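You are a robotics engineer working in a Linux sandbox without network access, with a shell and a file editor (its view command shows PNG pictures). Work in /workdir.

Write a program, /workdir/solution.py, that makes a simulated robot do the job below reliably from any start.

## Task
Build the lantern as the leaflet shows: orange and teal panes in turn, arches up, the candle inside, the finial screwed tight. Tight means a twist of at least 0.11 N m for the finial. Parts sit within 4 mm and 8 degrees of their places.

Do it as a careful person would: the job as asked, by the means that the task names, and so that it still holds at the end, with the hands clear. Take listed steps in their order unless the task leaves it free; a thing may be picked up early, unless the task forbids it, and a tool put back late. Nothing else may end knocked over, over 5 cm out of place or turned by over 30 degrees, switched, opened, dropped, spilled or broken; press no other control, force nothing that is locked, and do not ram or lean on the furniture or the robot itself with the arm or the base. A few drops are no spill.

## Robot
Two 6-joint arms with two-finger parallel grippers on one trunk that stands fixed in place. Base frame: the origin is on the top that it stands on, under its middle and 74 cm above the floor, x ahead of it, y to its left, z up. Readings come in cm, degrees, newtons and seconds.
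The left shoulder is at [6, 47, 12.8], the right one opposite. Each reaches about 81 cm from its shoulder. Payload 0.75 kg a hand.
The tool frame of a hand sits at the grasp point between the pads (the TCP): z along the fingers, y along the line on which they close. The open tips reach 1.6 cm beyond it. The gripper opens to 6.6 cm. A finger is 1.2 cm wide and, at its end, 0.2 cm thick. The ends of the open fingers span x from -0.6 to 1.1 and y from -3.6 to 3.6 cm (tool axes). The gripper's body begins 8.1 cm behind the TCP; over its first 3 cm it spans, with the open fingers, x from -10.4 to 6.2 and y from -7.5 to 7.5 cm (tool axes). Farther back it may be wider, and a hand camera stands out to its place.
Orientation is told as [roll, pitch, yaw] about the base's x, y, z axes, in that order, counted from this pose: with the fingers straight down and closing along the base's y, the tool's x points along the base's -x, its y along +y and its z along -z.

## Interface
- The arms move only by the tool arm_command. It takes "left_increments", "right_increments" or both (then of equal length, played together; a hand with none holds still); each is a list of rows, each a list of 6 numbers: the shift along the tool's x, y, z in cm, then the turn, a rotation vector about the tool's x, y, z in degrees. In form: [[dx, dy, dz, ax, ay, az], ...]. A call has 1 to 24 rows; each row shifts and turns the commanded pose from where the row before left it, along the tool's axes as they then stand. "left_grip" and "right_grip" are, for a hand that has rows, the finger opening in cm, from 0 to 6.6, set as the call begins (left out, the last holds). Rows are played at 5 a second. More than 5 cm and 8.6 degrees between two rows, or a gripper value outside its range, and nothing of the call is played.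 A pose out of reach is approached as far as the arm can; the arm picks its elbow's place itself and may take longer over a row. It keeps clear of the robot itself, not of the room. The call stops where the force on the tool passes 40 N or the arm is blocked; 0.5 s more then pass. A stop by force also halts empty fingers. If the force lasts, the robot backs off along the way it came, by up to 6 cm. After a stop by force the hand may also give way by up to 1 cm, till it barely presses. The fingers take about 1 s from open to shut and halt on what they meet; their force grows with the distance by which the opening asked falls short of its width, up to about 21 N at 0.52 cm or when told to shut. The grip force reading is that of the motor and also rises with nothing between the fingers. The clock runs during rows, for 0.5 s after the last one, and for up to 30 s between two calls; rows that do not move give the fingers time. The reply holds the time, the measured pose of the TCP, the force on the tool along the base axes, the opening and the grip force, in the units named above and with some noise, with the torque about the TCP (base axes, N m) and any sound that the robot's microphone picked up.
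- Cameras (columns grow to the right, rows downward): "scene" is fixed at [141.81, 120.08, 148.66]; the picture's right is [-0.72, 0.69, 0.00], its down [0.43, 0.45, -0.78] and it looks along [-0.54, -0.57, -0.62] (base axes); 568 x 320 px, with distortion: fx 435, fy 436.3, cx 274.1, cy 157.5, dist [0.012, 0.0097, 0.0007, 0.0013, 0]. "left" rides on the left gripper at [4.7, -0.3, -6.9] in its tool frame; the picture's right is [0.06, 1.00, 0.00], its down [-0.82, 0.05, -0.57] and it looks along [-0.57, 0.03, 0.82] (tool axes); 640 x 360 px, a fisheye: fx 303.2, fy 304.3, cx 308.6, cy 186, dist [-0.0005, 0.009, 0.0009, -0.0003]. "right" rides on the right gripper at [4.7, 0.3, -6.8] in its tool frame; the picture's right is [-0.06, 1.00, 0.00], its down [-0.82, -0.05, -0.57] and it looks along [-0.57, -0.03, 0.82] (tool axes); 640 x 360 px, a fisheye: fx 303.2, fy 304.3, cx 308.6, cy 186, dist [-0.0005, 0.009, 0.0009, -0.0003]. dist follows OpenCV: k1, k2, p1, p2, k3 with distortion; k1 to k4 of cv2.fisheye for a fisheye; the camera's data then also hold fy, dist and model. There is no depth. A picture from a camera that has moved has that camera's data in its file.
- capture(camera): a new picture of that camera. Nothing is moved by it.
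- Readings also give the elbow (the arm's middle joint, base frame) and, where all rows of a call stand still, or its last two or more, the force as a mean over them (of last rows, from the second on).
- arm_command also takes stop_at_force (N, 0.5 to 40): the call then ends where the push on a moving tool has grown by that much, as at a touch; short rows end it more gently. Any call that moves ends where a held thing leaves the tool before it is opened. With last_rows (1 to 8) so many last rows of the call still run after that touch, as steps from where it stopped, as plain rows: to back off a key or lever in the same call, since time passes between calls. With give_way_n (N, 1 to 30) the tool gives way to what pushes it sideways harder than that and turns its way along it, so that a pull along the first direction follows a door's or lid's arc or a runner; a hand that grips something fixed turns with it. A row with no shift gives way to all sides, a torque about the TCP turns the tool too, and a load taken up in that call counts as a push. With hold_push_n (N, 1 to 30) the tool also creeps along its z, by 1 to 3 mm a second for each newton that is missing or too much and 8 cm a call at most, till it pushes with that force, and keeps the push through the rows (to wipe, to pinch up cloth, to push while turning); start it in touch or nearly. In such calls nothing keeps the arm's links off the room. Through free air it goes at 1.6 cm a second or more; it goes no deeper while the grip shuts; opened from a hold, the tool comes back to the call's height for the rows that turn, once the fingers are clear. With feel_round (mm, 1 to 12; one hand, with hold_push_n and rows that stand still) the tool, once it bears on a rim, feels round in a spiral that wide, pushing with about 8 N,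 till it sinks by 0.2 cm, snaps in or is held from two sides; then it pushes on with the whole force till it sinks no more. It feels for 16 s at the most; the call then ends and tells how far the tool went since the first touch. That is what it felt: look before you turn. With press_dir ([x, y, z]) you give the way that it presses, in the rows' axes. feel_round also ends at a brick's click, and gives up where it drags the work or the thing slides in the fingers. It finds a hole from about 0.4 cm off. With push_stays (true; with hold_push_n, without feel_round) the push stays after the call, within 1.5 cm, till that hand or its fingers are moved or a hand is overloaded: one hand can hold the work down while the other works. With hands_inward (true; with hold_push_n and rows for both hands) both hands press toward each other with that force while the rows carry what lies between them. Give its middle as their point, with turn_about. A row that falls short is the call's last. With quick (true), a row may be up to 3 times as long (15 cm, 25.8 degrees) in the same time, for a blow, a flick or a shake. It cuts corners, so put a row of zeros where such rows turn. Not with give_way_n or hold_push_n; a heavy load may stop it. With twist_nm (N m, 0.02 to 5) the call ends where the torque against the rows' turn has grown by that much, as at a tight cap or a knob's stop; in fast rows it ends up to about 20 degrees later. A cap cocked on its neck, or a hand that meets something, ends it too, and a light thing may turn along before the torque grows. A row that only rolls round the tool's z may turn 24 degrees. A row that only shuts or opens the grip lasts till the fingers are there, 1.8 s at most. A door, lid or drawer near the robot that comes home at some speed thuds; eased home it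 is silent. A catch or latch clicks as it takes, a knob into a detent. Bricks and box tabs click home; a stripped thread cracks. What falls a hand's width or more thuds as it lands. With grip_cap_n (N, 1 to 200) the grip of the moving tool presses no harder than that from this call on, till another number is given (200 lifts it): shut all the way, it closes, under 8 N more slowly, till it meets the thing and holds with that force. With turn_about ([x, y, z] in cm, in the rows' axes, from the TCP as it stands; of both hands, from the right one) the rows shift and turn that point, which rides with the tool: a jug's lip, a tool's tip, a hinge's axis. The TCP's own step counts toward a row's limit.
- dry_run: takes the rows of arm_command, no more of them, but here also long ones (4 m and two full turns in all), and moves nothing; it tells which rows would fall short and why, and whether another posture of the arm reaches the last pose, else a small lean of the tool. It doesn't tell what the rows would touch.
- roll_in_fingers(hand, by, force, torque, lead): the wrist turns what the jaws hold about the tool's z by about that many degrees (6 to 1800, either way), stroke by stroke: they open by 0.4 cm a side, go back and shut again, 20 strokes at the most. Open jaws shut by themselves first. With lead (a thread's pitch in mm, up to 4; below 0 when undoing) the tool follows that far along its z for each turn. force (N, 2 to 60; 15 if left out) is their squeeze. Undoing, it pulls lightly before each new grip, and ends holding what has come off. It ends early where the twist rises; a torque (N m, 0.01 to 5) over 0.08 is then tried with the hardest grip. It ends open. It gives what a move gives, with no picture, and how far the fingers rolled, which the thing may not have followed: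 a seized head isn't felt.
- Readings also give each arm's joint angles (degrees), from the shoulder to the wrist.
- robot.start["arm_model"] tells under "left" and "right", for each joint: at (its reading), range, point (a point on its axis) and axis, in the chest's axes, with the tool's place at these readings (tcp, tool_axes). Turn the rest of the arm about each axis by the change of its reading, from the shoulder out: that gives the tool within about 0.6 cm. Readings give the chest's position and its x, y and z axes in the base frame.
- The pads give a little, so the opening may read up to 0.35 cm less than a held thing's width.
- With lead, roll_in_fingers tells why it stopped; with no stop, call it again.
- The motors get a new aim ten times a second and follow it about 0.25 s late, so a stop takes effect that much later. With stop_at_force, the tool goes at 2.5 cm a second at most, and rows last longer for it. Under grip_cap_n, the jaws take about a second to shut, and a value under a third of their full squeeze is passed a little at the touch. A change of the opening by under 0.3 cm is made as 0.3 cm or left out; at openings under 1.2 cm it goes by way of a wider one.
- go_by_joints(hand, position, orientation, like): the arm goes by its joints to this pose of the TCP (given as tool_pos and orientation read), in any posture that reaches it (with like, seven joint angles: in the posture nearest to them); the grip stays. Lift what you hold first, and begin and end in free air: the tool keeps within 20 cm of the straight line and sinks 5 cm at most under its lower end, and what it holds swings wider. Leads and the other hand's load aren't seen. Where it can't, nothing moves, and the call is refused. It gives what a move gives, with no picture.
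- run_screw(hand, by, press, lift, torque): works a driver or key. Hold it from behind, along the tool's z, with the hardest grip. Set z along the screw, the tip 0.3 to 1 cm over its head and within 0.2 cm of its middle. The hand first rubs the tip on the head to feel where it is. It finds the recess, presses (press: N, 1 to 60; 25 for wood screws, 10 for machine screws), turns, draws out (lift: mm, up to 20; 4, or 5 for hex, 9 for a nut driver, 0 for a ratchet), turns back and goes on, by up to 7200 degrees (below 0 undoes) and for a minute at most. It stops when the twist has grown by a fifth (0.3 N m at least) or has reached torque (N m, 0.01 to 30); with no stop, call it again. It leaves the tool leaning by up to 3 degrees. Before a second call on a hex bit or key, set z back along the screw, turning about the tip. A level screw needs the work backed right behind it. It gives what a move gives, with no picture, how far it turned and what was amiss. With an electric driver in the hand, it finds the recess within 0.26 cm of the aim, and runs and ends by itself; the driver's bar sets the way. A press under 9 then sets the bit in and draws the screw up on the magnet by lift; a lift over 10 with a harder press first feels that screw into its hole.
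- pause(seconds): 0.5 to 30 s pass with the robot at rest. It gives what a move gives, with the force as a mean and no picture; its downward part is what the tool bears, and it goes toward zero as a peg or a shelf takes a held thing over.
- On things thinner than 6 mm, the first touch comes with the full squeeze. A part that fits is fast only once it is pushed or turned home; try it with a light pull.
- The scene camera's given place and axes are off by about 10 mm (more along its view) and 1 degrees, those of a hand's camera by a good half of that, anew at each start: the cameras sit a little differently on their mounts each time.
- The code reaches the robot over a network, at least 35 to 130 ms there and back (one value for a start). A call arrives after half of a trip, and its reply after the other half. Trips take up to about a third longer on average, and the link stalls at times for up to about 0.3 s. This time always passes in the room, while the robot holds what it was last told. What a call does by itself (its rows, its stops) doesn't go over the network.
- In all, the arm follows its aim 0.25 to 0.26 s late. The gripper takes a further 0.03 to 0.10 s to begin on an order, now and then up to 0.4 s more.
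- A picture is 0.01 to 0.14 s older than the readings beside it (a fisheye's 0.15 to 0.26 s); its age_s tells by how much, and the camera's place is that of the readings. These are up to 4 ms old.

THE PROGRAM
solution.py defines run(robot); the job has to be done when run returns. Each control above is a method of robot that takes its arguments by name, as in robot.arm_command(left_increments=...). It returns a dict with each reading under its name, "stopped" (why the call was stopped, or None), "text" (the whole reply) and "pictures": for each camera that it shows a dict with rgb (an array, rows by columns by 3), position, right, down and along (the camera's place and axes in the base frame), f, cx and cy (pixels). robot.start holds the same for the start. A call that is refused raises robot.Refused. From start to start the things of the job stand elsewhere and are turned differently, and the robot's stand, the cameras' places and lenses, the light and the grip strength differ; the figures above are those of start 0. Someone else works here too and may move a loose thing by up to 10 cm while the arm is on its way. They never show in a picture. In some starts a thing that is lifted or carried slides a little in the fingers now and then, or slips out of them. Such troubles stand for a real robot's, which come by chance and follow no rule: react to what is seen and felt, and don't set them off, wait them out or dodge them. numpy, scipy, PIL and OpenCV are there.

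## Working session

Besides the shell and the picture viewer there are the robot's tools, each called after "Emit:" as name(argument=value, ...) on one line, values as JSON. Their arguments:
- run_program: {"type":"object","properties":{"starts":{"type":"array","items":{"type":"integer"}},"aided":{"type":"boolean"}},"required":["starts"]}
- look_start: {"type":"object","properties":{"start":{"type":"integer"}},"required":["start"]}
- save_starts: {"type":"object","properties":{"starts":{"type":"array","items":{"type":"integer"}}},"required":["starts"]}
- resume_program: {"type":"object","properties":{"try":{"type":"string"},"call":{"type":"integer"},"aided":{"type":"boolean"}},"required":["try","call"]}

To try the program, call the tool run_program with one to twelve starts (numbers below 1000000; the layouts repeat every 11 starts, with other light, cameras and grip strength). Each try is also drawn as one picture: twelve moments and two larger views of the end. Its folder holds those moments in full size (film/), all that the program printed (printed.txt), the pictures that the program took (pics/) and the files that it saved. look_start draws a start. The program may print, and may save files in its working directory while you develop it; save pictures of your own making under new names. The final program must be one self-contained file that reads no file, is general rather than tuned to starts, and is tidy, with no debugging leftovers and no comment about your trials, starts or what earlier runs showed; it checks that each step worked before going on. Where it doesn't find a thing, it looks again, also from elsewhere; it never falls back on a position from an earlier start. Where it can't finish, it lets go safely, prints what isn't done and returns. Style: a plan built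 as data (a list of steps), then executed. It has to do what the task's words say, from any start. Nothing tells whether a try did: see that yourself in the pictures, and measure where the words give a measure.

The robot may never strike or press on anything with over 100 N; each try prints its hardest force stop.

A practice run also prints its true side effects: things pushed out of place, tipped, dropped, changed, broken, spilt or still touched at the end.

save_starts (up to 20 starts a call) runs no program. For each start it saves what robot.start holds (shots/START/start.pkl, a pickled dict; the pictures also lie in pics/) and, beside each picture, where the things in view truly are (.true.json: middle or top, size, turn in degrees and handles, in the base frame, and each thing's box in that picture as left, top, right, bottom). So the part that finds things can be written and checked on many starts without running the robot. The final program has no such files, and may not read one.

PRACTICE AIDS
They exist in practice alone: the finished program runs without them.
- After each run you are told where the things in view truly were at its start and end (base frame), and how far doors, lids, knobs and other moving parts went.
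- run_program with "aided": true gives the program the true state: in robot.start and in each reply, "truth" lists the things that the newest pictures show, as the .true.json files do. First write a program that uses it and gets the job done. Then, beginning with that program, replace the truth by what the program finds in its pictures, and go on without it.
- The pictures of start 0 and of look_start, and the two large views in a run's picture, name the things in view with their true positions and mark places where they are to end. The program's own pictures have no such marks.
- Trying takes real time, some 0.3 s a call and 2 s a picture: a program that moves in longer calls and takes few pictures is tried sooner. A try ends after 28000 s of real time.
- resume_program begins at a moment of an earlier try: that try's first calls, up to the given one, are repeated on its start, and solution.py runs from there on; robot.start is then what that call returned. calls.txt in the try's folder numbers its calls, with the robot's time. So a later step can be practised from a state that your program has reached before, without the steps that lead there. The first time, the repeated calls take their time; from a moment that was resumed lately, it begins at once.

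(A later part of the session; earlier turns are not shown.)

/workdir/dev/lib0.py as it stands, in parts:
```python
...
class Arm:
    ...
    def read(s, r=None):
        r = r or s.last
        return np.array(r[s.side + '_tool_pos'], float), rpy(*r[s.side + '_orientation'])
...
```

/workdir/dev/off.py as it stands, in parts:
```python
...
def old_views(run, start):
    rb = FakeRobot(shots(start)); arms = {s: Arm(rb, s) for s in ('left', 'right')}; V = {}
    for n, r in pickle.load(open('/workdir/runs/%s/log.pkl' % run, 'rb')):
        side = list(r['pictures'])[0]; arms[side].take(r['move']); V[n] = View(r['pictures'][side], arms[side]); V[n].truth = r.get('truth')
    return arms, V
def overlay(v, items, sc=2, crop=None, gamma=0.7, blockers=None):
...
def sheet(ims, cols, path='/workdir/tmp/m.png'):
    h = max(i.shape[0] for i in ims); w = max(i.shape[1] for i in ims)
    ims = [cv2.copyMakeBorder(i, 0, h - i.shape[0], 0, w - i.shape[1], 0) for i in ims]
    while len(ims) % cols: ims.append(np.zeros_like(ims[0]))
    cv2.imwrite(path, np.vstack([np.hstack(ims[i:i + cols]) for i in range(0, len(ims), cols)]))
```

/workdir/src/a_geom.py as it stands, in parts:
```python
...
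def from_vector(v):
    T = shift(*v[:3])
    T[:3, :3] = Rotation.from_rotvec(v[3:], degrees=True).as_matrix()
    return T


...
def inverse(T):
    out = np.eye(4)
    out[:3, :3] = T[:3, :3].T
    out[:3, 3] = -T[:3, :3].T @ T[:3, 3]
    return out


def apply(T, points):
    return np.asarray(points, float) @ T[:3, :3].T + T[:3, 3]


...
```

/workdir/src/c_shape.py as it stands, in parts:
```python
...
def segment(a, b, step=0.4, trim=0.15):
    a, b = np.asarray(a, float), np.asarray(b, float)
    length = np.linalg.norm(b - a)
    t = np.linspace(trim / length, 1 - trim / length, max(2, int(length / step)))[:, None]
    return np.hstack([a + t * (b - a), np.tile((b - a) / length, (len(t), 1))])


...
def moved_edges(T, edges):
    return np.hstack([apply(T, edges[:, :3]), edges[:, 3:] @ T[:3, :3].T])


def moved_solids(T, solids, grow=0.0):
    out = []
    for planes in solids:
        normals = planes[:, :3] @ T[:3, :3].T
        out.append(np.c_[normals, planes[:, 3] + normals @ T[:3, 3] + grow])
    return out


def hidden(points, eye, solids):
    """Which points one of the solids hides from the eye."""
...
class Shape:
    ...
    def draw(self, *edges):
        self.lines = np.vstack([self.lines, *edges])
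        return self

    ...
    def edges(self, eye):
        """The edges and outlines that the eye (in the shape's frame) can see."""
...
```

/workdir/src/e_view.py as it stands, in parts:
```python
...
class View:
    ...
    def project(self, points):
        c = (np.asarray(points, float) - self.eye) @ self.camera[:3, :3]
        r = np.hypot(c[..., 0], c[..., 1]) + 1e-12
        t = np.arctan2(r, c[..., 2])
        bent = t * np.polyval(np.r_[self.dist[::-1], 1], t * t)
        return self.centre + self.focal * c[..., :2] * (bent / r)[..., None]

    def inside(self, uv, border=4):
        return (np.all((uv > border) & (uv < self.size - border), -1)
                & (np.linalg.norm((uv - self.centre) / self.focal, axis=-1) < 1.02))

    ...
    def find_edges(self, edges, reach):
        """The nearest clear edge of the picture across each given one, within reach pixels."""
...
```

```bash
cd /workdir && cat src/a_geom.py src/b_arm.py
```

```text
import cv2
import numpy as np
from scipy.optimize import least_squares
from scipy.spatial.transform import Rotation

# ----------------------------------------------------------------------------
# Poses: 4 x 4 matrices, centimetres and degrees
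# ----------------------------------------------------------------------------


class Trouble(Exception):
    """A step did not work."""


def turn(axis, degrees):
    c, s = np.cos(np.radians(degrees)), np.sin(np.radians(degrees))
    i, j = (axis + 1) % 3, (axis + 2) % 3
    T = np.eye(4)
    T[i, i], T[i, j], T[j, i], T[j, j] = c, -s, s, c
    return T


def shift(x=0.0, y=0.0, z=0.0):
    T = np.eye(4)
    T[:3, 3] = x, y, z
    return T


def upright(x, y, z=0.0, yaw=0.0):
    return shift(x, y, z) @ turn(2, yaw)


DOWN = turn(1, 180)


def hand_pose(x, y, z, yaw=0.0, pitch=0.0):
    """Fingers down; at yaw 0 the hand's camera looks towards +x."""
    return upright(x, y, z, yaw) @ turn(1, pitch) @ DOWN


def from_vector(v):
    T = shift(*v[:3])
    T[:3, :3] = Rotation.from_rotvec(v[3:], degrees=True).as_matrix()
    return T


def to_vector(T):
    return np.r_[T[:3, 3], Rotation.from_matrix(T[:3, :3]).as_rotvec(degrees=True)]


def inverse(T):
    out = np.eye(4)
    out[:3, :3] = T[:3, :3].T
    out[:3, 3] = -T[:3, :3].T @ T[:3, 3]
    return out


def apply(T, points):
    return np.asarray(points, float) @ T[:3, :3].T + T[:3, 3]


def yaw_of(T):
    return np.degrees(np.arctan2(T[1, 0] - T[0, 1], T[0, 0] + T[1, 1]))


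def tilt_of(T):
    return np.degrees(np.arccos(np.clip(T[2, 2], -1, 1)))


def wrap(angle, period=360.0):
    return (angle + period / 2) % period - period / 2


def polar(radius, degrees, z=0.0):
    a = np.radians(degrees)
    return np.stack(np.broadcast_arrays(radius * np.cos(a), radius * np.sin(a), z), -1)


def unit(v):
    return v / (np.linalg.norm(v, axis=-1, keepdims=True) + 1e-12)


def grid(*axes):
    return np.stack(np.meshgrid(*axes, indexing="ij"), -1).reshape(-1, len(axes))


def span(half, step):
    n = int(round(half / step))
    return np.arange(-n, n + 1) * step


# ----------------------------------------------------------------------------
# The arms
# ----------------------------------------------------------------------------

UPPER_ARM, FOREARM, WRIST = (5.96, 30.0), 30.0, 19.97
FINGERTIP = shift(0.25, 0.0, 1.6)          # the middle of the fingertips in the tool frame
JOINT_PLAY = np.array([0.12, 0.6, 0.4, 0.2, 0.25, 0.15])   # lag of each joint behind its aim
JOINT_LOW = np.array([-170, -100, 14, -170, -100, -171])
JOINT_HIGH = np.array([170, 68, 174, 170, 123, 171])


class Arm:
    """One arm. Poses are those of the fingertips, corrected by the calibration."""

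    def __init__(self, robot, side):
        self.robot, self.side = robot, side
        self.sign = 1 if side == "right" else -1
        chest = np.array(robot.start["chest position"])
        self.shoulder = chest + robot.start["arm_model"][side]["point"][1]
        self.errors = np.zeros(15)         # joint offsets, sag, turn of the camera's mount
        self.take(robot.start)
        self.aim = self.q.copy()
        picture = robot.start["pictures"][side]
        eye = shift(*picture["position"])
        eye[:3, :3] = Rotation.from_matrix(np.c_[picture["right"], picture["down"], picture["along"]]).as_matrix()
        self.eye = inverse(self.pose) @ eye   # the camera, seen from the fingertips

    def forward(self, q):
        s = self.sign
        return (shift(*self.shoulder) @ turn(2, s * q[0]) @ turn(1, q[1])
                @ shift(UPPER_ARM[0], 0, UPPER_ARM[1]) @ turn(1, q[2]) @ shift(z=FOREARM)
                @ turn(2, s * q[3]) @ turn(1, q[4]) @ turn(2, s * q[5]) @ shift(z=WRIST))

    def backward(self, T):
        """Joint angles for a tool pose as the motors read it; None if out of reach."""
        w = T[:3, 3] - WRIST * T[:3, 2] - self.shoulder
        a, b, d = np.hypot(*UPPER_ARM), FOREARM, np.linalg.norm(w)
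        if not 8 < d < a + b:
            return None
        bend = np.degrees(np.arctan2(*UPPER_ARM))
        waist = np.degrees(np.arctan2(w[1], w[0]))
        elbow = np.degrees(np.arccos((d * d - a * a - b * b) / (2 * a * b))) + bend
        lift = np.degrees(np.arctan2(np.hypot(w[0], w[1]), w[2])
                          - np.arccos((d * d + a * a - b * b) / (2 * a * d))) - bend
        M = (turn(2, waist) @ turn(1, lift + elbow))[:3, :3].T @ T[:3, :3]
        roll, pitch, spin = np.degrees([np.arctan2(M[1, 2], M[0, 2]), np.arccos(np.clip(M[2, 2], -1, 1)),
                                        np.arctan2(M[2, 1], -M[2, 0])])
        s = self.sign
        return np.array([s * waist, lift, elbow, s * roll, pitch, s * spin])

    def true_joints(self, q, errors):
        upper, fore, hand = np.sin(np.radians([q[1] + 11, q[1] + q[2], q[1] + q[2] + q[4]]))
        sag = errors[6:9] * [(upper + fore) / 2, fore, hand]
        return q + errors[:6] + [0, sag[0], sag[1], 0, sag[2], 0]

    def pose_at(self, q, errors=None):
        e = self.errors if errors is None else errors
        return self.forward(self.true_joints(q, e)) @ FINGERTIP @ from_vector(e[9:])

    def joints_for(self, T):
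        """Joint readings that put the fingertips at T; None if out of reach."""
        true = self.backward(T @ inverse(FINGERTIP @ from_vector(self.errors[9:])))
        if true is None:
            return None
        q = true
        for _ in range(2):
            q = q + true - self.true_joints(q, self.errors)
        return q if np.all(q > JOINT_LOW) and np.all(q < JOINT_HIGH) else None

    @property
    def pose(self):
        return self.pose_at(self.q)

    def take(self, reply):
        """Take in the readings of a reply."""
        T = shift(*reply[self.side + "_tool_pos"])
        T[:3, :3] = Rotation.from_euler("xyz", reply[self.side + "_orientation"], degrees=True).as_matrix()
        told = np.delete(reply[self.side + "_joint angles"], 2)
        finer = self.backward(T @ DOWN)
        self.q = told if finer is None else told + np.clip(wrap(finer - told), -0.06, 0.06)
        self.width = reply[self.side + "_gripper_width"]
        self.reply = reply

    def play(self, aims, grip=None, **options):
        """Send joint aims as rows, cut to the length that a row may have."""
        rows, last = [], self.aim
        for aim in aims:
            step = to_vector(inverse(self.forward(last)) @ self.forward(aim))
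            n = int(max(np.linalg.norm(step[:3]) / 4.5, np.linalg.norm(step[3:]) / 7.8)) + 1
            for q in np.linspace(last, aim, n + 1)[1:]:
                rows.append((to_vector(inverse(self.forward(last)) @ self.forward(q)).tolist(), q))
                last = q
        if grip is not None:
            options[self.side + "_grip"] = float(grip)
        for k in range(0, len(rows), 24):
            part = rows[k:k + 24]
            self.take(self.robot.arm_command(**{self.side + "_increments": [r for r, _ in part]}, **options))
            self.aim = part[-1][1]
            if self.reply["stopped"] or np.abs(self.aim - self.q).max() > 12:
                self.aim = self.q.copy()
                return False
        return True

    def need(self, T):
        q = self.joints_for(T)
        if q is None:
            raise Trouble("a place is out of the %s arm's reach" % self.side)
        return q

    def follow(self, path, learn=0.0, still=0, **options):
        """Follow a path of joint angles, leading each joint by its lag.

        With learn, that share of the error at the end corrects the aim (in free air only).
        """
        aims, last, lead = [], self.q, np.zeros(6)
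        for q in path:
            lead = np.clip(lead + q - last, -JOINT_PLAY, JOINT_PLAY)
            aims.append(q + lead)
            last = q
        done = self.play(aims + aims[-1:] * still, **options)
        if done and learn:
            miss = last - self.q
            small = np.clip(miss, -JOINT_PLAY - 0.3, JOINT_PLAY + 0.3)
            self.aim = self.aim - learn * small - 0.9 * (miss - small)
        return done

    def line(self, T, start=None, pace=3.0):
        """Joint angles along the straight line to T, eased at both ends."""
        A = self.pose if start is None else start
        way, spin = T[:3, 3] - A[:3, 3], to_vector(inverse(A) @ T)[3:]
        n = int(max(np.linalg.norm(way) / pace, np.linalg.norm(spin) / (2 * pace))) + 1
        share = np.linspace(0, 1, n + 1)[1:] if n < 2 else (1 - np.cos(np.linspace(0, np.pi, n + 2)[1:])) / 2
        return [self.need(shift(*(way * s)) @ A @ from_vector(np.r_[0, 0, 0, spin * s])) for s in share]

    def move(self, T, pace=3.0, learn=0.3, **options):
        return self.follow(self.line(T, pace=pace), learn, **options)

    def settle(self, T, point=(0, 0, 0), across=0.06, along=0.25, tries=8):
        """Move till a point that rides with the hand is where pose T has it."""
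        for _ in range(tries):
            self.move(T)
            miss = apply(self.pose, point) - apply(T, point)
            if np.hypot(*miss[:2]) < across and abs(miss[2]) < along:
                break
        return miss

    def grip(self, width, rows=1, **options):
        self.play([self.aim] * rows, grip=width, **options)
        return self.width
```

```bash
cd /workdir && cat src/c_shape.py src/d_parts.py src/e_view.py src/f_calib.py
```

```text
# ----------------------------------------------------------------------------
# Shapes: edges (point and direction) to match, and convex solids that hide edges
# ----------------------------------------------------------------------------


def segment(a, b, step=0.4, trim=0.15):
    a, b = np.asarray(a, float), np.asarray(b, float)
    length = np.linalg.norm(b - a)
    t = np.linspace(trim / length, 1 - trim / length, max(2, int(length / step)))[:, None]
    return np.hstack([a + t * (b - a), np.tile((b - a) / length, (len(t), 1))])


def arc(radius, z, first=0, last=360, step=0.4):
    n = max(2, int(np.radians(last - first) * radius / step))
    a = first + (last - first) * (np.arange(n) + 0.5) / n
    return np.hstack([polar(radius, a, z), polar(1, a + 90)])


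def outline(corners, step=0.4, trim=0.15):
    return np.vstack([segment(a, b, step, trim) for a, b in zip(corners, np.roll(corners, -1, 0))])


def faces(lower, upper):
    """The planes (outward normal, distance) of the convex solid between two polygons."""
    lower, upper = np.asarray(lower, float), np.asarray(upper, float)
    normals = np.cross(np.roll(lower, -1, 0) - lower + np.roll(upper, -1, 0) - upper, upper - lower)
    normals = unit(np.vstack([normals, [[0, 0, 1], [0, 0, 1]]]))
    points = np.vstack([lower, lower[:1], upper[:1]])
    normals *= np.sign(np.sum(normals * (points - (lower + upper).mean(0) / 2), 1))[:, None]
    return np.c_[normals, np.sum(normals * points, 1)]


def rectangle(x, y, z):
    return np.array([[x, y, z], [-x, y, z], [-x, -y, z], [x, -y, z]], float)


def hexagon(radius, z):
    return polar(radius, np.arange(6) * 60.0, z)


def moved_edges(T, edges):
    return np.hstack([apply(T, edges[:, :3]), edges[:, 3:] @ T[:3, :3].T])


def moved_solids(T, solids, grow=0.0):
    out = []
    for planes in solids:
        normals = planes[:, :3] @ T[:3, :3].T
        out.append(np.c_[normals, planes[:, 3] + normals @ T[:3, 3] + grow])
    return out


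def hidden(points, eye, solids):
    """Which points one of the solids hides from the eye."""
    out = np.zeros(len(points), bool)
    for planes in solids:
        a = points @ planes[:, :3].T - planes[:, 3]
        b = planes[:, :3] @ eye - planes[:, 3]
        t = a / np.where(np.abs(a - b) < 1e-9, 1e-9, a - b)
        enter = np.where((a > 0) & (b <= 0), t, 0).max(1)
        leave = np.where((a <= 0) & (b > 0), t, 1).min(1)
        out |= (enter < leave) & ~((a > 0) & (b > 0)).any(1)
    return out


class Shape:
    def __init__(self):
        self.lines, self.cones, self.solids = np.zeros((0, 6)), [], []

    def draw(self, *edges):
        self.lines = np.vstack([self.lines, *edges])
        return self

    def prism(self, lower, upper, step=0.5, rims=(True, True), ribs=True):
        self.solids.append(faces(lower, upper))
        self.draw(*[outline(np.asarray(p), step) for p, on in zip((lower, upper), rims) if on])
        return self.draw(*[segment(a, b, step, 0.1) for a, b in zip(lower, upper) if ribs])

    def cone(self, r0, z0, r1, z1, step=0.4, rims=(True, True), sides=True):
        around = np.arange(16) * 22.5
        self.solids.append(faces(polar(r0, around, z0), polar(r1, around, z1)))
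        if sides:
            self.cones.append((np.eye(4), r0, z0, r1, z1, step))
        return self.draw(*[arc(r, z, step=step) for r, z, on in zip((r0, r1), (z0, z1), rims) if on])

    def add(self, other, T=np.eye(4)):
        self.cones += [(T @ cone[0], *cone[1:]) for cone in other.cones]
        self.solids += moved_solids(T, other.solids)
        return self.draw(moved_edges(T, other.lines))

    def edges(self, eye):
        """The edges and outlines that the eye (in the shape's frame) can see."""
        parts = [self.lines]
        for T, r0, z0, r1, z1, step in self.cones:
            e = apply(inverse(T), eye)
            c = (r0 + (r1 - r0) / (z1 - z0) * (e[2] - z0)) / (np.hypot(e[0], e[1]) + 1e-9)
            for side in (-1, 1) if abs(c) < 0.98 else ():
                a = np.degrees(np.arctan2(e[1], e[0]) + side * np.arccos(c))
                parts.append(moved_edges(T, segment(polar(r0, a, z0), polar(r1, a, z1), step, 0.1)))
        edges = np.vstack(parts)
        return edges[~hidden(edges[:, :3], eye, moved_solids(np.eye(4), self.solids, -0.04))]


def finger_shape(width):
    """Both fingers, in the frame of the fingertips."""
    shape = Shape()
    for side in (-1, 1):
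        def cut(depth, outer):
            x, inner = 0.52 + 0.376 * depth, width / 2 + 0.094 * depth
            return np.array([[x, inner, -depth], [-x, inner, -depth],
                             [-x, width / 2 + outer, -depth], [x, width / 2 + outer, -depth]]) * [1, side, 1]
        tip, root = cut(0, 0.001), cut(3, 1.42)
        shape.draw(segment(tip[0], tip[1], 0.1, 0.2), segment(tip[3], root[3], 0.25, 0.3),
                   segment(tip[1], root[1], 0.25, 0.3))
        shape.solids += [faces(tip, cut(7, 3.3)), faces(cut(4.1, 3.0), cut(7, 7.0))]
    return shape


# ----------------------------------------------------------------------------
# The parts of the kit
# ----------------------------------------------------------------------------

SOCKET_RADIUS, SOCKET_TOP = 6.5, 2.6


def base_shape():
    sixth = Shape().cone(1.35, 0.9, 1.35, SOCKET_TOP, rims=(False, False), sides=False)
    sixth.draw(arc(1.35, SOCKET_TOP, -100, 100, 0.35),
               outline(polar(0.82, np.array([180, 300, 60]), SOCKET_TOP), 0.35, 0.3))
    wall = Shape().prism(rectangle(0.46, 3.25, 0.9), rectangle(0.46, 3.25, SOCKET_TOP), rims=(False, False), ribs=False)
    wall.draw(*[segment([x, -1.8, SOCKET_TOP], [x, 1.8, SOCKET_TOP]) for x in (-0.46, 0.46)])
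    shape = Shape().prism(hexagon(9, 0), hexagon(9, 0.6), 0.55)
    for k in range(6):
        shape.add(sixth, turn(2, 60 * k) @ shift(SOCKET_RADIUS))
        shape.add(wall, turn(2, 60 * k + 30) @ shift(SOCKET_RADIUS * np.cos(np.pi / 6)))
    return shape.draw(arc(2.41, 2.27, step=0.5), arc(1.99, 2.27, step=0.5))


BASE = base_shape()


# ----------------------------------------------------------------------------
# Pictures of the hand cameras, and fitting shapes to them
# ----------------------------------------------------------------------------


def sample(image, uv):
    uv = np.asarray(uv, np.float32)
    flat = uv.reshape(-1, 2)
    padded = np.vstack([flat, np.zeros((-len(flat) % 1024, 2), np.float32)]).reshape(-1, 1024, 2)
    out = cv2.remap(image, padded, None, cv2.INTER_LINEAR, borderMode=cv2.BORDER_REPLICATE)
    return out.reshape((-1,) + image.shape[2:])[:len(flat)].reshape(uv.shape[:-1] + image.shape[2:])


class Fit:
    """A fitted pose, the share of its edges that were found, and how well they pin it."""

    def __init__(self, pose, share, count, information):
        self.pose, self.share, self.count, self.information = pose, share, count, information


class View:
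    def __init__(self, picture, arm):
        self.rgb, self.arm, self.q, self.width = picture["rgb"], arm, arm.q.copy(), arm.width
        self.focal = np.array([picture["f"], picture["fy"]])
        self.centre = np.array([picture["cx"], picture["cy"]])
        self.dist = np.array(picture["dist"], float)
        self.size = np.array(self.rgb.shape[1::-1])
        self.image = cv2.GaussianBlur(12 * np.sqrt(self.rgb.astype(np.float32) + 4), (0, 0), 0.7)
        self.locate()

    def locate(self):
        """Place the camera by the arm's calibration."""
        self.hand = self.arm.pose_at(self.q)
        self.camera = self.hand @ self.arm.eye
        self.eye = self.camera[:3, 3]
        self.fingers = moved_solids(self.hand, finger_shape(self.width).solids, 0.1)

    def project(self, points):
        c = (np.asarray(points, float) - self.eye) @ self.camera[:3, :3]
        r = np.hypot(c[..., 0], c[..., 1]) + 1e-12
        t = np.arctan2(r, c[..., 2])
        bent = t * np.polyval(np.r_[self.dist[::-1], 1], t * t)
        return self.centre + self.focal * c[..., :2] * (bent / r)[..., None]

    def inside(self, uv, border=4):
        return (np.all((uv > border) & (uv < self.size - border), -1)
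                & (np.linalg.norm((uv - self.centre) / self.focal, axis=-1) < 1.02))

    def visible(self, shape, T, blockers):
        edges = shape.edges(apply(inverse(T), self.eye))
        points = apply(T, edges[:, :3])
        return edges[self.inside(self.project(points)) & ~hidden(points, self.eye, blockers)]

    def crossing(self, edges):
        """Where edges lie in the picture, and the directions along and across them."""
        uv = self.project(edges[:, :3])
        along = unit(self.project(edges[:, :3] + 0.01 * edges[:, 3:]) - uv)
        return uv, along, along[:, ::-1] * [-1, 1]

    def find_edges(self, edges, reach):
        """The nearest clear edge of the picture across each given one, within reach pixels."""
        uv, along, across = self.crossing(edges)
        s = span(reach + 1, 0.5)
        line = uv[:, None] + s[:, None] * across[:, None]
        profile = sum(sample(self.image, line + k * along[:, None]) for k in (-1, 0, 1)) / 3
        slope = np.linalg.norm(profile[:, 2:] - profile[:, :-2], axis=2) / np.sqrt(3)
        s, middle = s[2:-2], slope[:, 1:-1]
        peaks = (middle >= slope[:, :-2]) & (middle >= slope[:, 2:]) & (middle > 2.0)
        merit = peaks * np.minimum(middle, 10) * np.exp(-(s / reach) ** 2)
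        i, k = merit.argmax(1), np.arange(len(edges))
        a, b, c = slope[k, i], slope[k, i + 1], slope[k, i + 2]
        offset = s[i] + np.clip(0.25 * (a - c) / np.minimum(a - 2 * b + c, -1e-6), -0.25, 0.25)
        return uv + offset[:, None] * across, across, merit.max(1) > 0

    def fit(self, shape, T, sigma, blockers=(), reaches=(5, 3, 2, 2), prior=None):
        """Fit a shape's pose; sigma tells how far (cm, degrees, in its frame) it may be from the prior."""
        prior = T if prior is None else prior
        stiffness = 1 / np.maximum(np.asarray(sigma, float), 1e-4) ** 2
        blockers = self.fingers + list(blockers)
        for reach in reaches:
            edges = self.visible(shape, T, blockers)
            if len(edges) < 8:
                return Fit(prior, 0.0, 0, np.zeros((6, 6)))
            found, across, ok = self.find_edges(moved_edges(T, edges), reach)
            for _ in range(3):
                points = apply(T, edges[:, :3])
                uv = self.project(points)
                miss = np.sum((found - uv) * across, 1)
                pull = np.stack([np.sum((self.project(points + 0.01 * T[:3, k]) - uv) * across, 1) / 0.01
                                 for k in range(3)], 1)
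                J = np.hstack([pull, np.radians(np.cross(edges[:, :3], pull))])
                weight = ok / (1 + (miss / (0.25 * reach)) ** 2) / (0.5 * reach) ** 2
                information = J.T @ (J * weight[:, None])
                away = to_vector(inverse(prior) @ T)
                T = T @ from_vector(np.linalg.solve(information + np.diag(stiffness),
                                                    J.T @ (weight * miss) - stiffness * away))
        good = ok & (np.abs(miss) < 0.9)
        return Fit(T, good.mean(), int(good.sum()), information)

    def sweep(self, shape, T, offsets, blockers=(), blur=1.5, points=160):
        """Rate many small changes of a pose (rows of 6) by the edges under the shape."""
        edges = self.visible(shape, T, self.fingers + list(blockers))
        if len(edges) < 8:
            return np.zeros(len(offsets))
        edges = edges[::max(1, len(edges) // points)]
        gx, gy = (cv2.Sobel(self.image, cv2.CV_32F, 1 - k, k, scale=1 / 8) for k in (0, 1))
        xx, yy, xy = (gx * gx).mean(2), (gy * gy).mean(2), (gx * gy).mean(2)
        field = cv2.GaussianBlur(np.dstack([xx - yy, 2 * xy]) / (xx + yy + 9)[..., None], (0, 0), blur)
        across = self.crossing(moved_edges(T, edges))[2]
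        doubled = np.c_[across[:, 0] ** 2 - across[:, 1] ** 2, 2 * across[:, 0] * across[:, 1]]
        turns = Rotation.from_rotvec(offsets[:, 3:], degrees=True).as_matrix()
        places = edges[:, :3] @ turns.transpose(0, 2, 1) + offsets[:, None, :3]
        return np.sum(sample(field, self.project(apply(T, places))) * doubled, 2).mean(1)

    def search(self, shape, T, offsets, sigma, blockers=(), blur=1.5, keep=3):
        """Sweep, then fit from the best few places."""
        rating, fits = self.sweep(shape, T, offsets, blockers, blur), []
        steps = np.array([np.diff(np.unique(c)).min() if np.ptp(c) else 1 for c in offsets.T])
        for _ in range(keep):
            best = offsets[rating.argmax()]
            fits.append(self.fit(shape, T @ from_vector(best), sigma, blockers))
            rating[np.all(np.abs(offsets - best) < 2.5 * steps, 1)] = -1
        return max(fits, key=lambda f: f.count * f.share)


def changes(x=(0, 1), y=(0, 1), z=(0, 1), roll=(0, 1), pitch=(0, 1), yaw=(0, 1)):
    """All combinations of changes of a pose, each given as (half range, step)."""
    return grid(*[span(*r) for r in (x, y, z, roll, pitch, yaw)])


# ----------------------------------------------------------------------------
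# Calibration: the camera against the fingertips, and the joints against the lantern's base
# ----------------------------------------------------------------------------


def calibrate_eye(arm, views):
    """Find the fingertips in the pictures, and so the camera's place on the hand."""
    fits = []
    for view in views:
        shape, view.fingers = finger_shape(view.width), []
        shape.solids = []
        offsets = changes((1.0, 0.06), (1.0, 0.06), (1.8, 0.1))
        offsets[:, :3] = offsets[:, :3] @ (arm.eye[:3, :3] @ turn(2, 0)[:3, :3]).T
        if not fits:
            start = view.hand @ from_vector(offsets[view.sweep(shape, view.hand, offsets).argmax()])
        else:
            start = view.hand @ shift(*max(fits)[1:])
        fit = view.fit(shape, start, [1, 1, 1, 0.01, 0.01, 0.01], reaches=(4, 3, 2, 2))
        fits.append((fit.share, *(inverse(view.hand) @ fit.pose)[:3, 3]))
    good = [f[1:] for f in fits if f[0] > 0.8]
    if good:
        arm.eye = shift(*-np.median(good, 0)) @ arm.eye
    for view in views:
        view.locate()
    return fits


ERROR_SIGMA = np.r_[[1.5] * 6, [0.7] * 3, [0.15] * 3, [0.6] * 3]


def calibrate_joints(sightings):
    """Fit the arms' errors to sightings (view, name, fit) of things that stand still on the table."""
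    arms = list({view.arm.side: view.arm for view, _, _ in sightings}.values())
    places = {name: upright(*fit.pose[:2, 3], 0, yaw_of(fit.pose)) for _, name, fit in sightings}
    names, terms = list(places), []
    for view, name, fit in sightings:
        spread = np.linalg.inv(fit.information + 1e-4 * np.eye(6)) + np.diag([0.06] * 3 + [0.15] * 3) ** 2
        terms.append((view, name, inverse(view.hand) @ fit.pose, np.linalg.cholesky(np.linalg.inv(spread)).T))

    def unpack(x):
        errors = {arm.side: x[15 * k:15 * k + 15] for k, arm in enumerate(arms)}
        moves = x[15 * len(arms):].reshape(-1, 3)
        return errors, {name: places[name] @ upright(m[0], m[1], 0, m[2]) for name, m in zip(names, moves)}

    def misses(x):
        errors, poses = unpack(x)
        out = [e / ERROR_SIGMA for e in errors.values()]
        for view, name, seen, weight in terms:
            miss = to_vector(inverse(view.arm.pose_at(view.q, errors[view.arm.side]) @ seen) @ poses[name])
            miss[5] = wrap(miss[5], 60)
            out.append(weight @ miss)
        return np.concatenate(out)

    x = np.r_[np.concatenate([arm.errors for arm in arms]), np.zeros(3 * len(names))]
    x = least_squares(misses, x, max_nfev=6).x
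    result = least_squares(misses, x, loss="soft_l1", f_scale=2.0, max_nfev=10)
    errors, poses = unpack(result.x)
    for arm in arms:
        arm.errors = errors[arm.side]
    for view, _, _ in sightings:
        view.locate()
    return poses, result
```

```bash
cd /workdir && cat dev/off.py; cat tmp/t.py; cat dev/mont.py; cat dev/plot.py
```

```text
import glob, pickle, copy, json, sys, os
for _f in sorted(glob.glob('/workdir/src/[a-y]_*.py')): exec(compile(open(_f).read(), _f, 'exec'))
np.set_printoptions(suppress=True, precision=3, linewidth=160)
class FakeRobot:
    def __init__(s, start): s.start = start
def shots(n): return pickle.load(open('/workdir/shots/%d/start.pkl' % n, 'rb'))
def old_views(run, start):
    rb = FakeRobot(shots(start)); arms = {s: Arm(rb, s) for s in ('left', 'right')}; V = {}
    for n, r in pickle.load(open('/workdir/runs/%s/log.pkl' % run, 'rb')):
        side = list(r['pictures'])[0]; arms[side].take(r['move']); V[n] = View(r['pictures'][side], arms[side]); V[n].truth = r.get('truth')
    return arms, V
def overlay(v, items, sc=2, crop=None, gamma=0.7, blockers=None):
    im = cv2.resize(np.clip(255 * (v.rgb[:, :, ::-1] / 255.) ** gamma, 0, 255).astype(np.uint8), None, fx=sc, fy=sc, interpolation=cv2.INTER_CUBIC)
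    allp = []
    for (shape, T), col in zip(items, [(0, 255, 0), (255, 0, 255), (255, 255, 0), (0, 0, 255)] * 9):
        E = v.visible(shape, T, v.fingers if blockers is None else blockers); uv = v.project(apply(T, E[:, :3])); allp.append(uv)
        for u in uv: cv2.circle(im, tuple(int(x) for x in ((u + .5) * sc - .5) * 16), 13, col, -1, cv2.LINE_AA, 4)
    if crop is not None:
        if len(crop) == 2:
            c = (np.vstack(allp).min(0) + np.vstack(allp).max(0)) / 2 if len(np.vstack(allp)) else np.array([320, 180])
            x0 = int(np.clip(c[0] - crop[0] / 2, 0, 640 - crop[0])); y0 = int(np.clip(c[1] - crop[1] / 2, 0, 360 - crop[1])); crop = (x0, y0, x0 + crop[0], y0 + crop[1])
        im = im[int(crop[1] * sc):int(crop[1] * sc) + int((crop[3] - crop[1]) * sc), int(crop[0] * sc):int(crop[0] * sc) + int((crop[2] - crop[0]) * sc)]
    return im
def sheet(ims, cols, path='/workdir/tmp/m.png'):
    h = max(i.shape[0] for i in ims); w = max(i.shape[1] for i in ims)
    ims = [cv2.copyMakeBorder(i, 0, h - i.shape[0], 0, w - i.shape[1], 0) for i in ims]
    while len(ims) % cols: ims.append(np.zeros_like(ims[0]))
    cv2.imwrite(path, np.vstack([np.hstack(ims[i:i + cols]) for i in range(0, len(ims), cols)]))
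exec(open('dev/off.py').read())
import time
arms,V=old_views('005_start4',4)
for s,ns in (('left',['lf0','lc1','lc0','lb01','g30']),('right',['rr01','rr00','rb01','rb05'])):
    t=time.time();print(np.array(calibrate_eye(arms[s],[V[n] for n in ns])),arms[s].eye[:3,3],time.time()-t)
for v in V.values(): v.locate()
S=[];t=time.time()
for n in V:
    if n[1]=='b':
        f=V[n].search(BASE,upright(19.5,3.9,0,-113),changes((2,.2),(2,.2),(1.2,.4),yaw=(4,2)),[2,2,2,4,4,4],blur=2.5)
        print(n,round(f.share,2),f.count,end='; ');S.append((V[n],'base',f))
print(time.time()-t)
P,r=calibrate_joints(S);print(time.time()-t,to_vector(P['base']),[a.errors for a in arms.values()],np.std(r.fun[30:].reshape(-1,6),0))
pickle.dump({s:(a.errors,a.eye) for s,a in arms.items()},open('tmp/cal4.pkl','wb'))
ims=[]
for n in ['lb01','rb05','g30']:
    v=V[n];Y,X=np.mgrid[0:360:3,0:640:3];d=np.stack([X,Y],-1).reshape(-1,2);nn=(d-v.centre)/v.focal;th=np.linalg.norm(nn,axis=1)
    Pt=apply(v.camera,30*np.c_[nn*(np.sin(th)/th)[:,None],np.cos(th)]);h=hidden(Pt,v.eye,v.fingers)
    fs=finger_shape(v.width);fs.solids=[]
    im=overlay(v,[(fs,v.hand)],1,blockers=[]);im[d[h,1],d[h,0]]=(0,0,255);ims.append(im)
sheet(ims,2)
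import sys, cv2, numpy as np
out, cols, sc = sys.argv[1], int(sys.argv[2]), float(sys.argv[3])
ims = []
for f in sys.argv[4:]:
    crop = None
    if '@' in f:
        f, c = f.split('@'); crop = list(map(int, c.split(',')))
    im = cv2.imread(f)
    if crop: im = im[crop[1]:crop[3], crop[0]:crop[2]]
    im = cv2.resize(im, None, fx=sc, fy=sc, interpolation=cv2.INTER_CUBIC if sc > 1 else cv2.INTER_AREA)
    cv2.putText(im, f.split('/')[-1][:-4], (3, 12), 0, 0.4, (0, 255, 0), 1)
    ims.append(im)
h = max(i.shape[0] for i in ims); w = max(i.shape[1] for i in ims)
ims = [cv2.copyMakeBorder(i, 0, h - i.shape[0], 0, w - i.shape[1], 0) for i in ims]
while len(ims) % cols: ims.append(np.zeros_like(ims[0]))
cv2.imwrite(out, np.vstack([np.hstack(ims[i:i + cols]) for i in range(0, len(ims), cols)]))
import cv2, numpy as np
def plot(panels, path='/workdir/tmp/m.png', W=1400, H=150):
    ims = []
    for title, series in panels:
        im = np.full((H, W, 3), 255, np.uint8); allv = np.concatenate([np.ravel(s) for s in series]); lo, hi = np.nanmin(allv), np.nanmax(allv) + 1e-9
        Y = lambda v: int(H - 6 - (v - lo) / (hi - lo) * (H - 12))
        cv2.line(im, (0, Y(0)), (W, Y(0)), (200, 200, 200)); cv2.line(im, (0, H - 1), (W, H - 1), (0, 0, 0))
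        for s, col in zip(series, [(255, 0, 0), (0, 0, 255), (0, 150, 0), (0, 0, 0)]):
            pts = [(int(5 + i * (W - 10) / max(1, len(s) - 1)), Y(v)) for i, v in enumerate(s)]
            cv2.polylines(im, [np.array(pts)], False, col, 1, cv2.LINE_AA)
            for p in pts: cv2.circle(im, p, 2, col, -1)
        cv2.putText(im, '%s [%.2f %.2f]' % (title, lo, hi), (3, 12), 0, 0.45, (0, 0, 0)); ims.append(im)
    cv2.imwrite(path, np.vstack(ims))
```

View /workdir/start0/pics/000_scene.png

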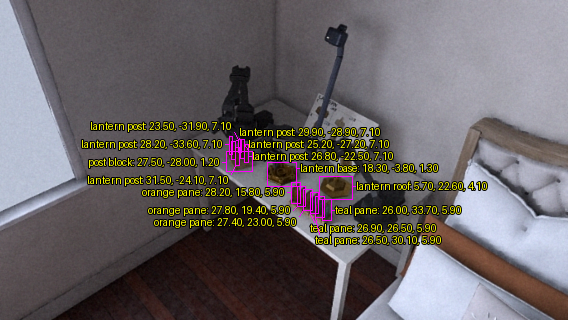

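```bash
cd /workdir && cat > tmp/t.py <<'E'
exec(open('dev/off.py').read())
arms,V=old_views('005_start4',4)
print(list(V))
ims=[]
for n in ['lf0','g50','g30','g18','g0','rr01']:
    v=V[n]; print(n,v.width)
    ims.append(overlay(v,[],1.2))
sheet(ims,2)
E
python3 tmp/t.py; cat solution.py | tail -40; cat dev/e3.py
```

```text
['rb00', 'rb01', 'rb02', 'rb03', 'rb04', 'rb05', 'rb07', 'rb08', 'rb09', 'rb11', 'rb12', 'rb13', 'rb14', 'rb15', 'rr00', 'rr01', 'rr02', 'rr03', 'rr04', 'rr05', 'lb00', 'lb01', 'lb02', 'lb03', 'lb04', 'lb05', 'lb06', 'lb07', 'lp00', 'lp01', 'lp02', 'lp03', 'lp04', 'lp05', 'lp06', 'lp07', 'lc0', 'lc1', 'lf0', 'lf1', 'lf2', 'lc2', 'g50', 'g30', 'g18', 'g0']
lf0 6.6
g50 5.0
g30 3.0
g18 1.8
g0 0.0
rr01 6.6
    def step_to(self, T, rows=1, rate=0.6):
        """A short move that also learns how far each joint lags."""
        q, before = self.joints_for(T), self.q
        if q is None:
            raise Trouble("a place is out of the %s arm's reach" % self.side)
        aims = self.lead(np.linspace(before, q, rows + 1)[1:])
        done = self.play(aims + aims[-1:])
        for j in np.nonzero(np.abs(q - before) > 0.02)[0]:
            k = int(q[j] > before[j])
            self.lag[k, j] += rate * np.clip(self.aim[j] - self.q[j] - self.lag[k, j], -0.5, 0.5)
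        self.lag[0] = np.minimum(self.lag[0], self.lag[1])
        return done


import pickle
def run(robot):
    A = Arm(robot, 'right'); out = []
    rng = np.random.default_rng(0)
    PL = np.array([0.12, 0.6, 0.4, 0.2, 0.25, 0.15])
    bias = np.zeros(6)
    def step(T, var, rows=1):
        nonlocal bias
        q = A.joints_for(T); e = q - A.q
        k, zone, gain = var
        aim = q + bias + k * PL * np.clip(e / (zone * PL), -1, 1)
        A.play(list(np.linspace(A.aim, aim, rows + 1)[1:]) if rows > 1 else [aim])
        bias = bias + gain * np.clip(q - A.q, -0.6, 0.6)
    try:
        for c in [(17, 5, 14, 20), (22, -5, 14, 100), (17, 4.5, 17, 40), (20, -22, 14, 0), (14, -3, 19, -20)]:
          for var in [(0, 1, 0.7), (0.7, 0.5, 0.4), (1.0, 1.0, 0.3), (0.5, 1.0, 0.6)]:
            T = shift(*rng.uniform(-.5, .5, 2)) @ hand_pose(*c)
            step(shift(y=-4, z=2.5) @ T, (0, 1, 0), 4); step(shift(z=1.0) @ T, var, 4)
            def log(tag, T):
                e = (A.pose @ shift(z=10))[:3, 3] - (T @ shift(z=10))[:3, 3]
                out.append((var, tag, e, to_vector(A.pose @ inverse(T))[3:], A.q - A.joints_for(T), bias))
            for i in range(5): step(T, var); log('hold%d' % i, T)
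            for i in range(3): T = shift(z=-0.3) @ T; step(T, var); log('down', T)
            T = shift(z=-1.0) @ T; step(T, var, 3); log('down1', T)
    finally:
        pickle.dump(out, open('log.pkl', 'wb'))
def run(robot):
    L, R = Arm(robot, 'left'), Arm(robot, 'right')
    tr = robot.start['truth']
    def look(A, p, o, name):
        Rm = rpy(*o)
        q = ik(A.side, p, Rm)
        if q is None or q[1] > 60 or q[0][4] > 124 or abs(q[0][5]) > 170: print('skip', name, q); return
        m = A.go(p, Rm, still=2); r = snap(robot, A.side, name); r['move'] = m
    R.go([22, -8, 22], rpy(0, 0, 0))
    i = 0
    for yaw in [0, 50, 100, 150]:
        c, s = np.cos(np.radians(yaw)), np.sin(np.radians(yaw))
        for d, z, pit in [(2, 8, 0), (5, 16, 0), (-1, 6, 20), (8, 7, -15)]:
            look(R, [19.5 - d * c, 3.9 - d * s, z], (0, pit, yaw), 'rb%02d' % i); i += 1
    R.go([22, -8, 22], rpy(0, 0, 90))
    i = 0
    for yaw in [90, 30, -30]:
        c, s = np.cos(np.radians(yaw)), np.sin(np.radians(yaw))
        for d, z, pit in [(2, 12, 0), (7, 9, -25)]:
            look(R, [21.1 - d * c, -26.4 - d * s, z + 1], (0, pit, yaw), 'rr%02d' % i); i += 1
    R.go([25, -30, 25], rpy(0, 0, 0))
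    L.go([22, 12, 25], rpy(0, 0, 0))
    i = 0
    for yaw in [0, -50, -100, -150]:
        c, s = np.cos(np.radians(yaw)), np.sin(np.radians(yaw))
        for d, z, pit in [(2, 8, 0), (5, 16, 0)]:
            look(L, [19.5 - d * c, 3.9 - d * s, z], (0, pit, yaw), 'lb%02d' % i); i += 1
    L.go([20, 12, 22], rpy(0, 0, -90))
    i = 0
    for yaw in [-150, -90, -30, 30]:
        c, s = np.cos(np.radians(yaw)), np.sin(np.radians(yaw))
        for d, z, pit in [(0, 17, 10), (3, 21, 0)]:
            look(L, [8.1 - d * c, 25.4 - d * s, z], (0, pit, yaw), 'lp%02d' % i); i += 1
    L.go([25, 28, 22], rpy(0, 0, 30))
    look(L, [19.7, 26.3, 11], (0, 0, 30), 'lc0')
    look(L, [27, 29, 10], (0, 0, 30), 'lc1')
    look(L, [29, 29.3, 6], (0, 0, 0), 'lf0')
    look(L, [30.4, 31, 4], (0, -35, -90), 'lf1')
    look(L, [30.4, 33, 4], (0, -45, -90), 'lf2')
    L.go([27, 33, 12], rpy(0, -45, -90))
    look(L, [22, 33, 8], (0, -35, -110), 'lc2')
    L.go([27, 33, 22], rpy(0, 0, -60))
    for g in [5, 3, 1.8, 0.0]:
        m = L.go(L.p, L.R, grip=g, still=5); r = snap(robot, 'left', 'g%d' % (g * 10)); r['move'] = m
    dump()
```

View /workdir/tmp/m.png

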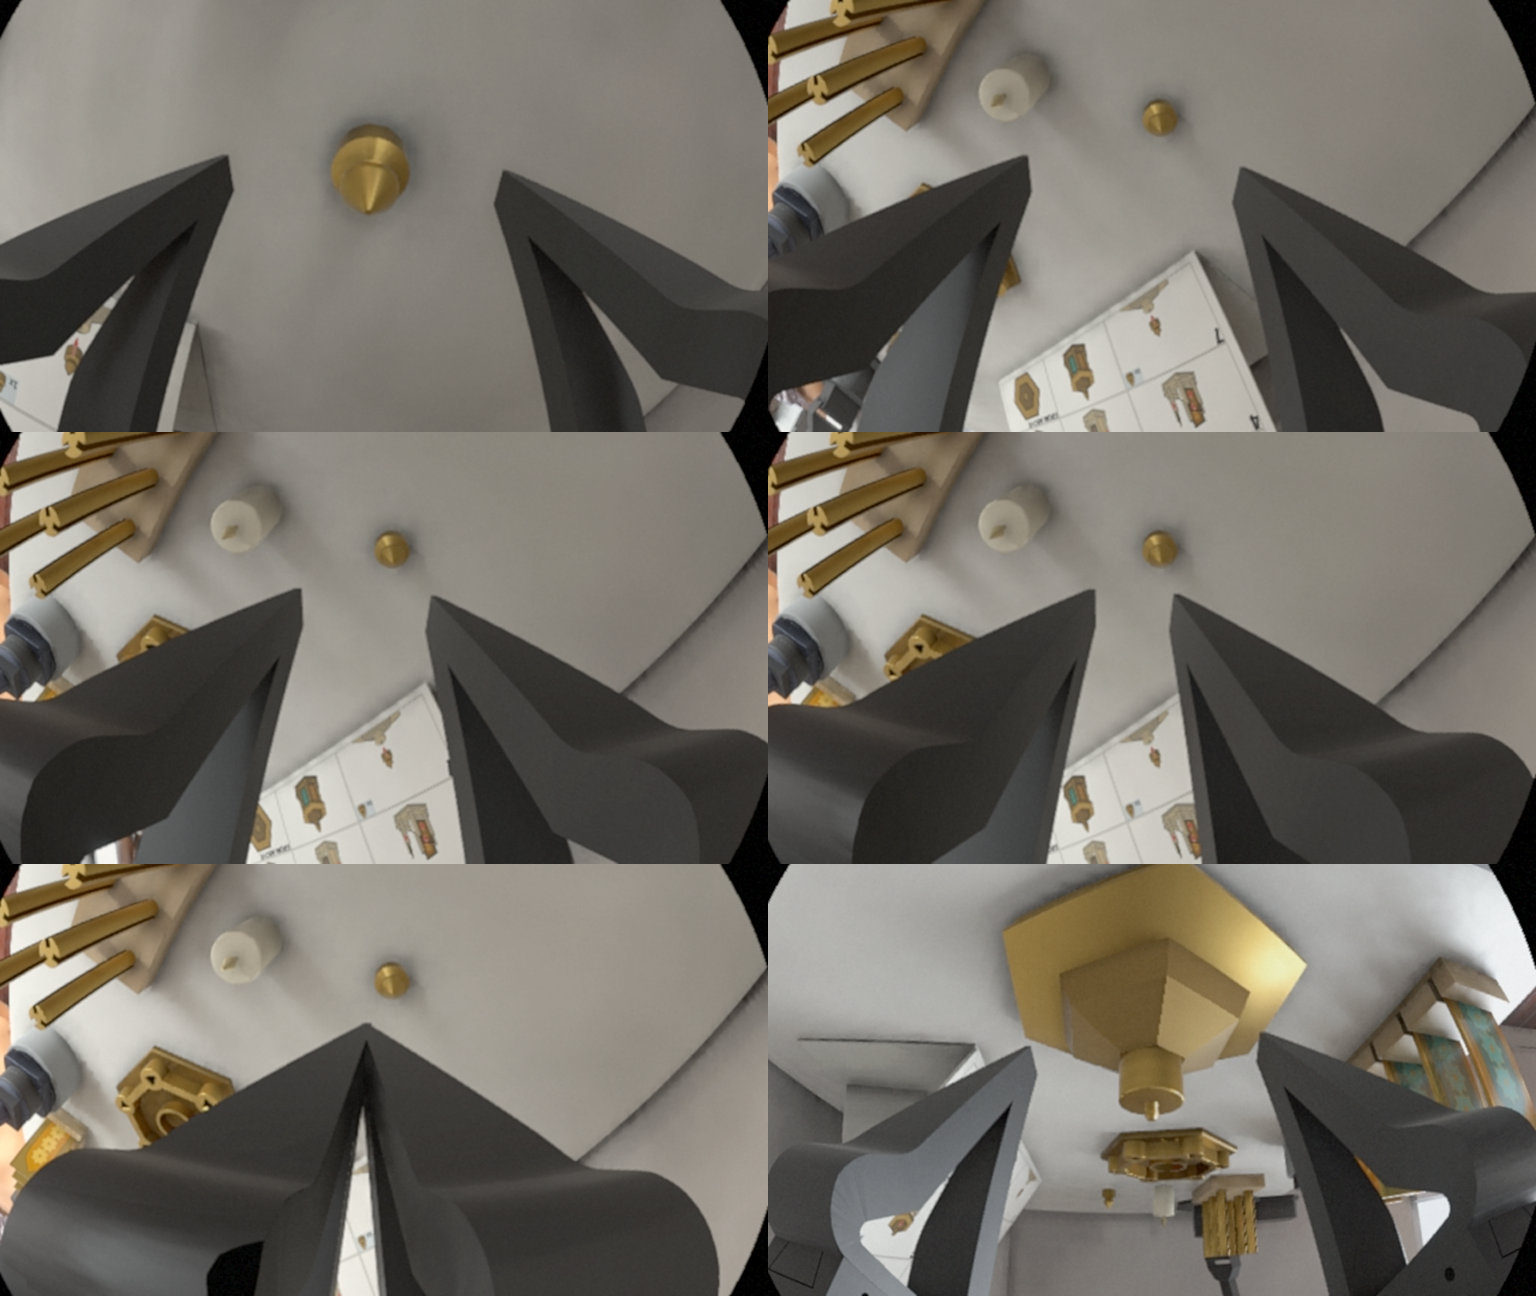

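```bash
cd /workdir && cat > dev/sfit.py <<'E'
# general shape-parameter fitting
def all_edges(shape, eye):
    s = Shape(); s.lines = shape.lines; s.cones = shape.cones
    return s.edges(eye)
def sfit(p, build, sigma, reaches=(6,4,3,2,2,2), verbose=True, nofingers=False):
    """build(p) -> list of (view, shape, T)"""
    p = np.array(p, float); p0 = p.copy(); sigma = np.array(sigma, float)
    for reach in reaches:
        items = build(p); data = []
        for v, sh, T in items:
            eye = apply(inverse(T), v.eye); E = all_edges(sh, eye); W = moved_edges(T, E)
            m = ~hidden(E[:, :3], eye, moved_solids(np.eye(4), sh.solids, -0.04)) & v.inside(v.project(W[:, :3]))
            if not nofingers: m &= ~hidden(W[:, :3], v.eye, v.fingers)
            if m.sum() == 0: data.append(None); continue
            found, across, ok = v.find_edges(W[m], reach); data.append((m, found, across, ok))
        def res(p):
            out = []
            for (v, sh, T), d in zip(build(p), data):
                if d is None: continue
                m, found, across, ok = d
                E = all_edges(sh, apply(inverse(T), v.eye))
                if len(E) != len(m): return None
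                out.append(np.sum((found - v.project(apply(T, E[m, :3]))) * across, 1))
            return np.concatenate(out)
        ok = np.concatenate([d[3] for d in data if d is not None]); r = res(p); J = np.zeros((len(r), len(p)))
        for k in range(len(p)):
            for h in (1e-4, -1e-4):
                q = p.copy(); q[k] += h; r2 = res(q)
                if r2 is not None: J[:, k] = -(r2 - r) / h; break
        dp = np.zeros(len(p))
        for _ in range(5):
            e = r - J @ dp; w = ok / (1 + (e / (0.25 * reach)) ** 2) / (0.5 * reach) ** 2
            H = J.T @ (J * w[:, None]) + np.diag(1 / sigma ** 2)
            dp = np.linalg.solve(H, J.T @ (w * r) - (p - p0) / sigma ** 2)
        p = p + dp
    e = r - J @ dp
    if verbose: print('share', np.mean(ok & (np.abs(e) < .9)).round(3), 'n', len(e), 'med', np.median(np.abs(e[ok])).round(3))
    return p, np.sqrt(np.diag(np.linalg.inv(H)))
E
cat > tmp/t.py <<'E'
exec(open('dev/off.py').read()); exec(open('dev/sfit.py').read())
arms,V=old_views('005_start4',4)
def fs(width,p):
    sh=Shape()
    for side in (-1,1):
        f=np.array([1,side,1]); w=width/2
        a=np.array([.52,w+p[4],0]); b=np.array([-.52,w,0])
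        sh.draw(segment(a*f,b*f,.1,.2), segment(a*f,(a+3*np.array([p[0],p[1],-1]))*f,.25,.3), segment(b*f,(b+3*np.array([-p[2],p[3],-1]))*f,.25,.3))
    return sh
names=['lf0','lc1','g50','g30','g18']
for sx in (0.2,):
    build=lambda p:[(V[n],fs(V[n].width,p),V[n].hand@from_vector(p[5:11])) for n in names]
    p,s=sfit([sx,.47,.376,.094,0,.44,-.22,-.84,0,0,0],build,[.3,.3,.3,.3,.05,1,1,1,1,1,1],reaches=(12,8,6,4,3,2,2),nofingers=True)
    print(p,s)
ims=[overlay(v,[(sh,T)],1.2,blockers=[]) for v,sh,T in build(p)]
names=['rr00','rr02','rb01','rb05']
build=lambda q:[(V[n],fs(V[n].width,p),V[n].hand@from_vector(q)) for n in names]
q,s=sfit([-.61,.18,.47,0,0,0],build,[1,1,1,1,1,1],reaches=(12,8,6,4,3,2,2),nofingers=True);print(q,s)
ims+=[overlay(v,[(sh,T)],1.2,blockers=[]) for v,sh,T in build(q)][:1]
sheet(ims,2)
E
python3 tmp/t.py
```

```text
share 0.997 n 350 med 0.082
[ 0.167  0.507  0.371  0.101  0.004  0.413 -0.254 -0.829  0.259 -0.005  0.099] [0.018 0.024 0.023 0.005 0.009 0.009 0.003 0.015 0.129 0.936 0.094]
share 0.986 n 280 med 0.078
[-0.63   0.168  0.494 -0.108 -0.551 -0.555] [0.008 0.006 0.01  0.277 0.224 0.202]
```

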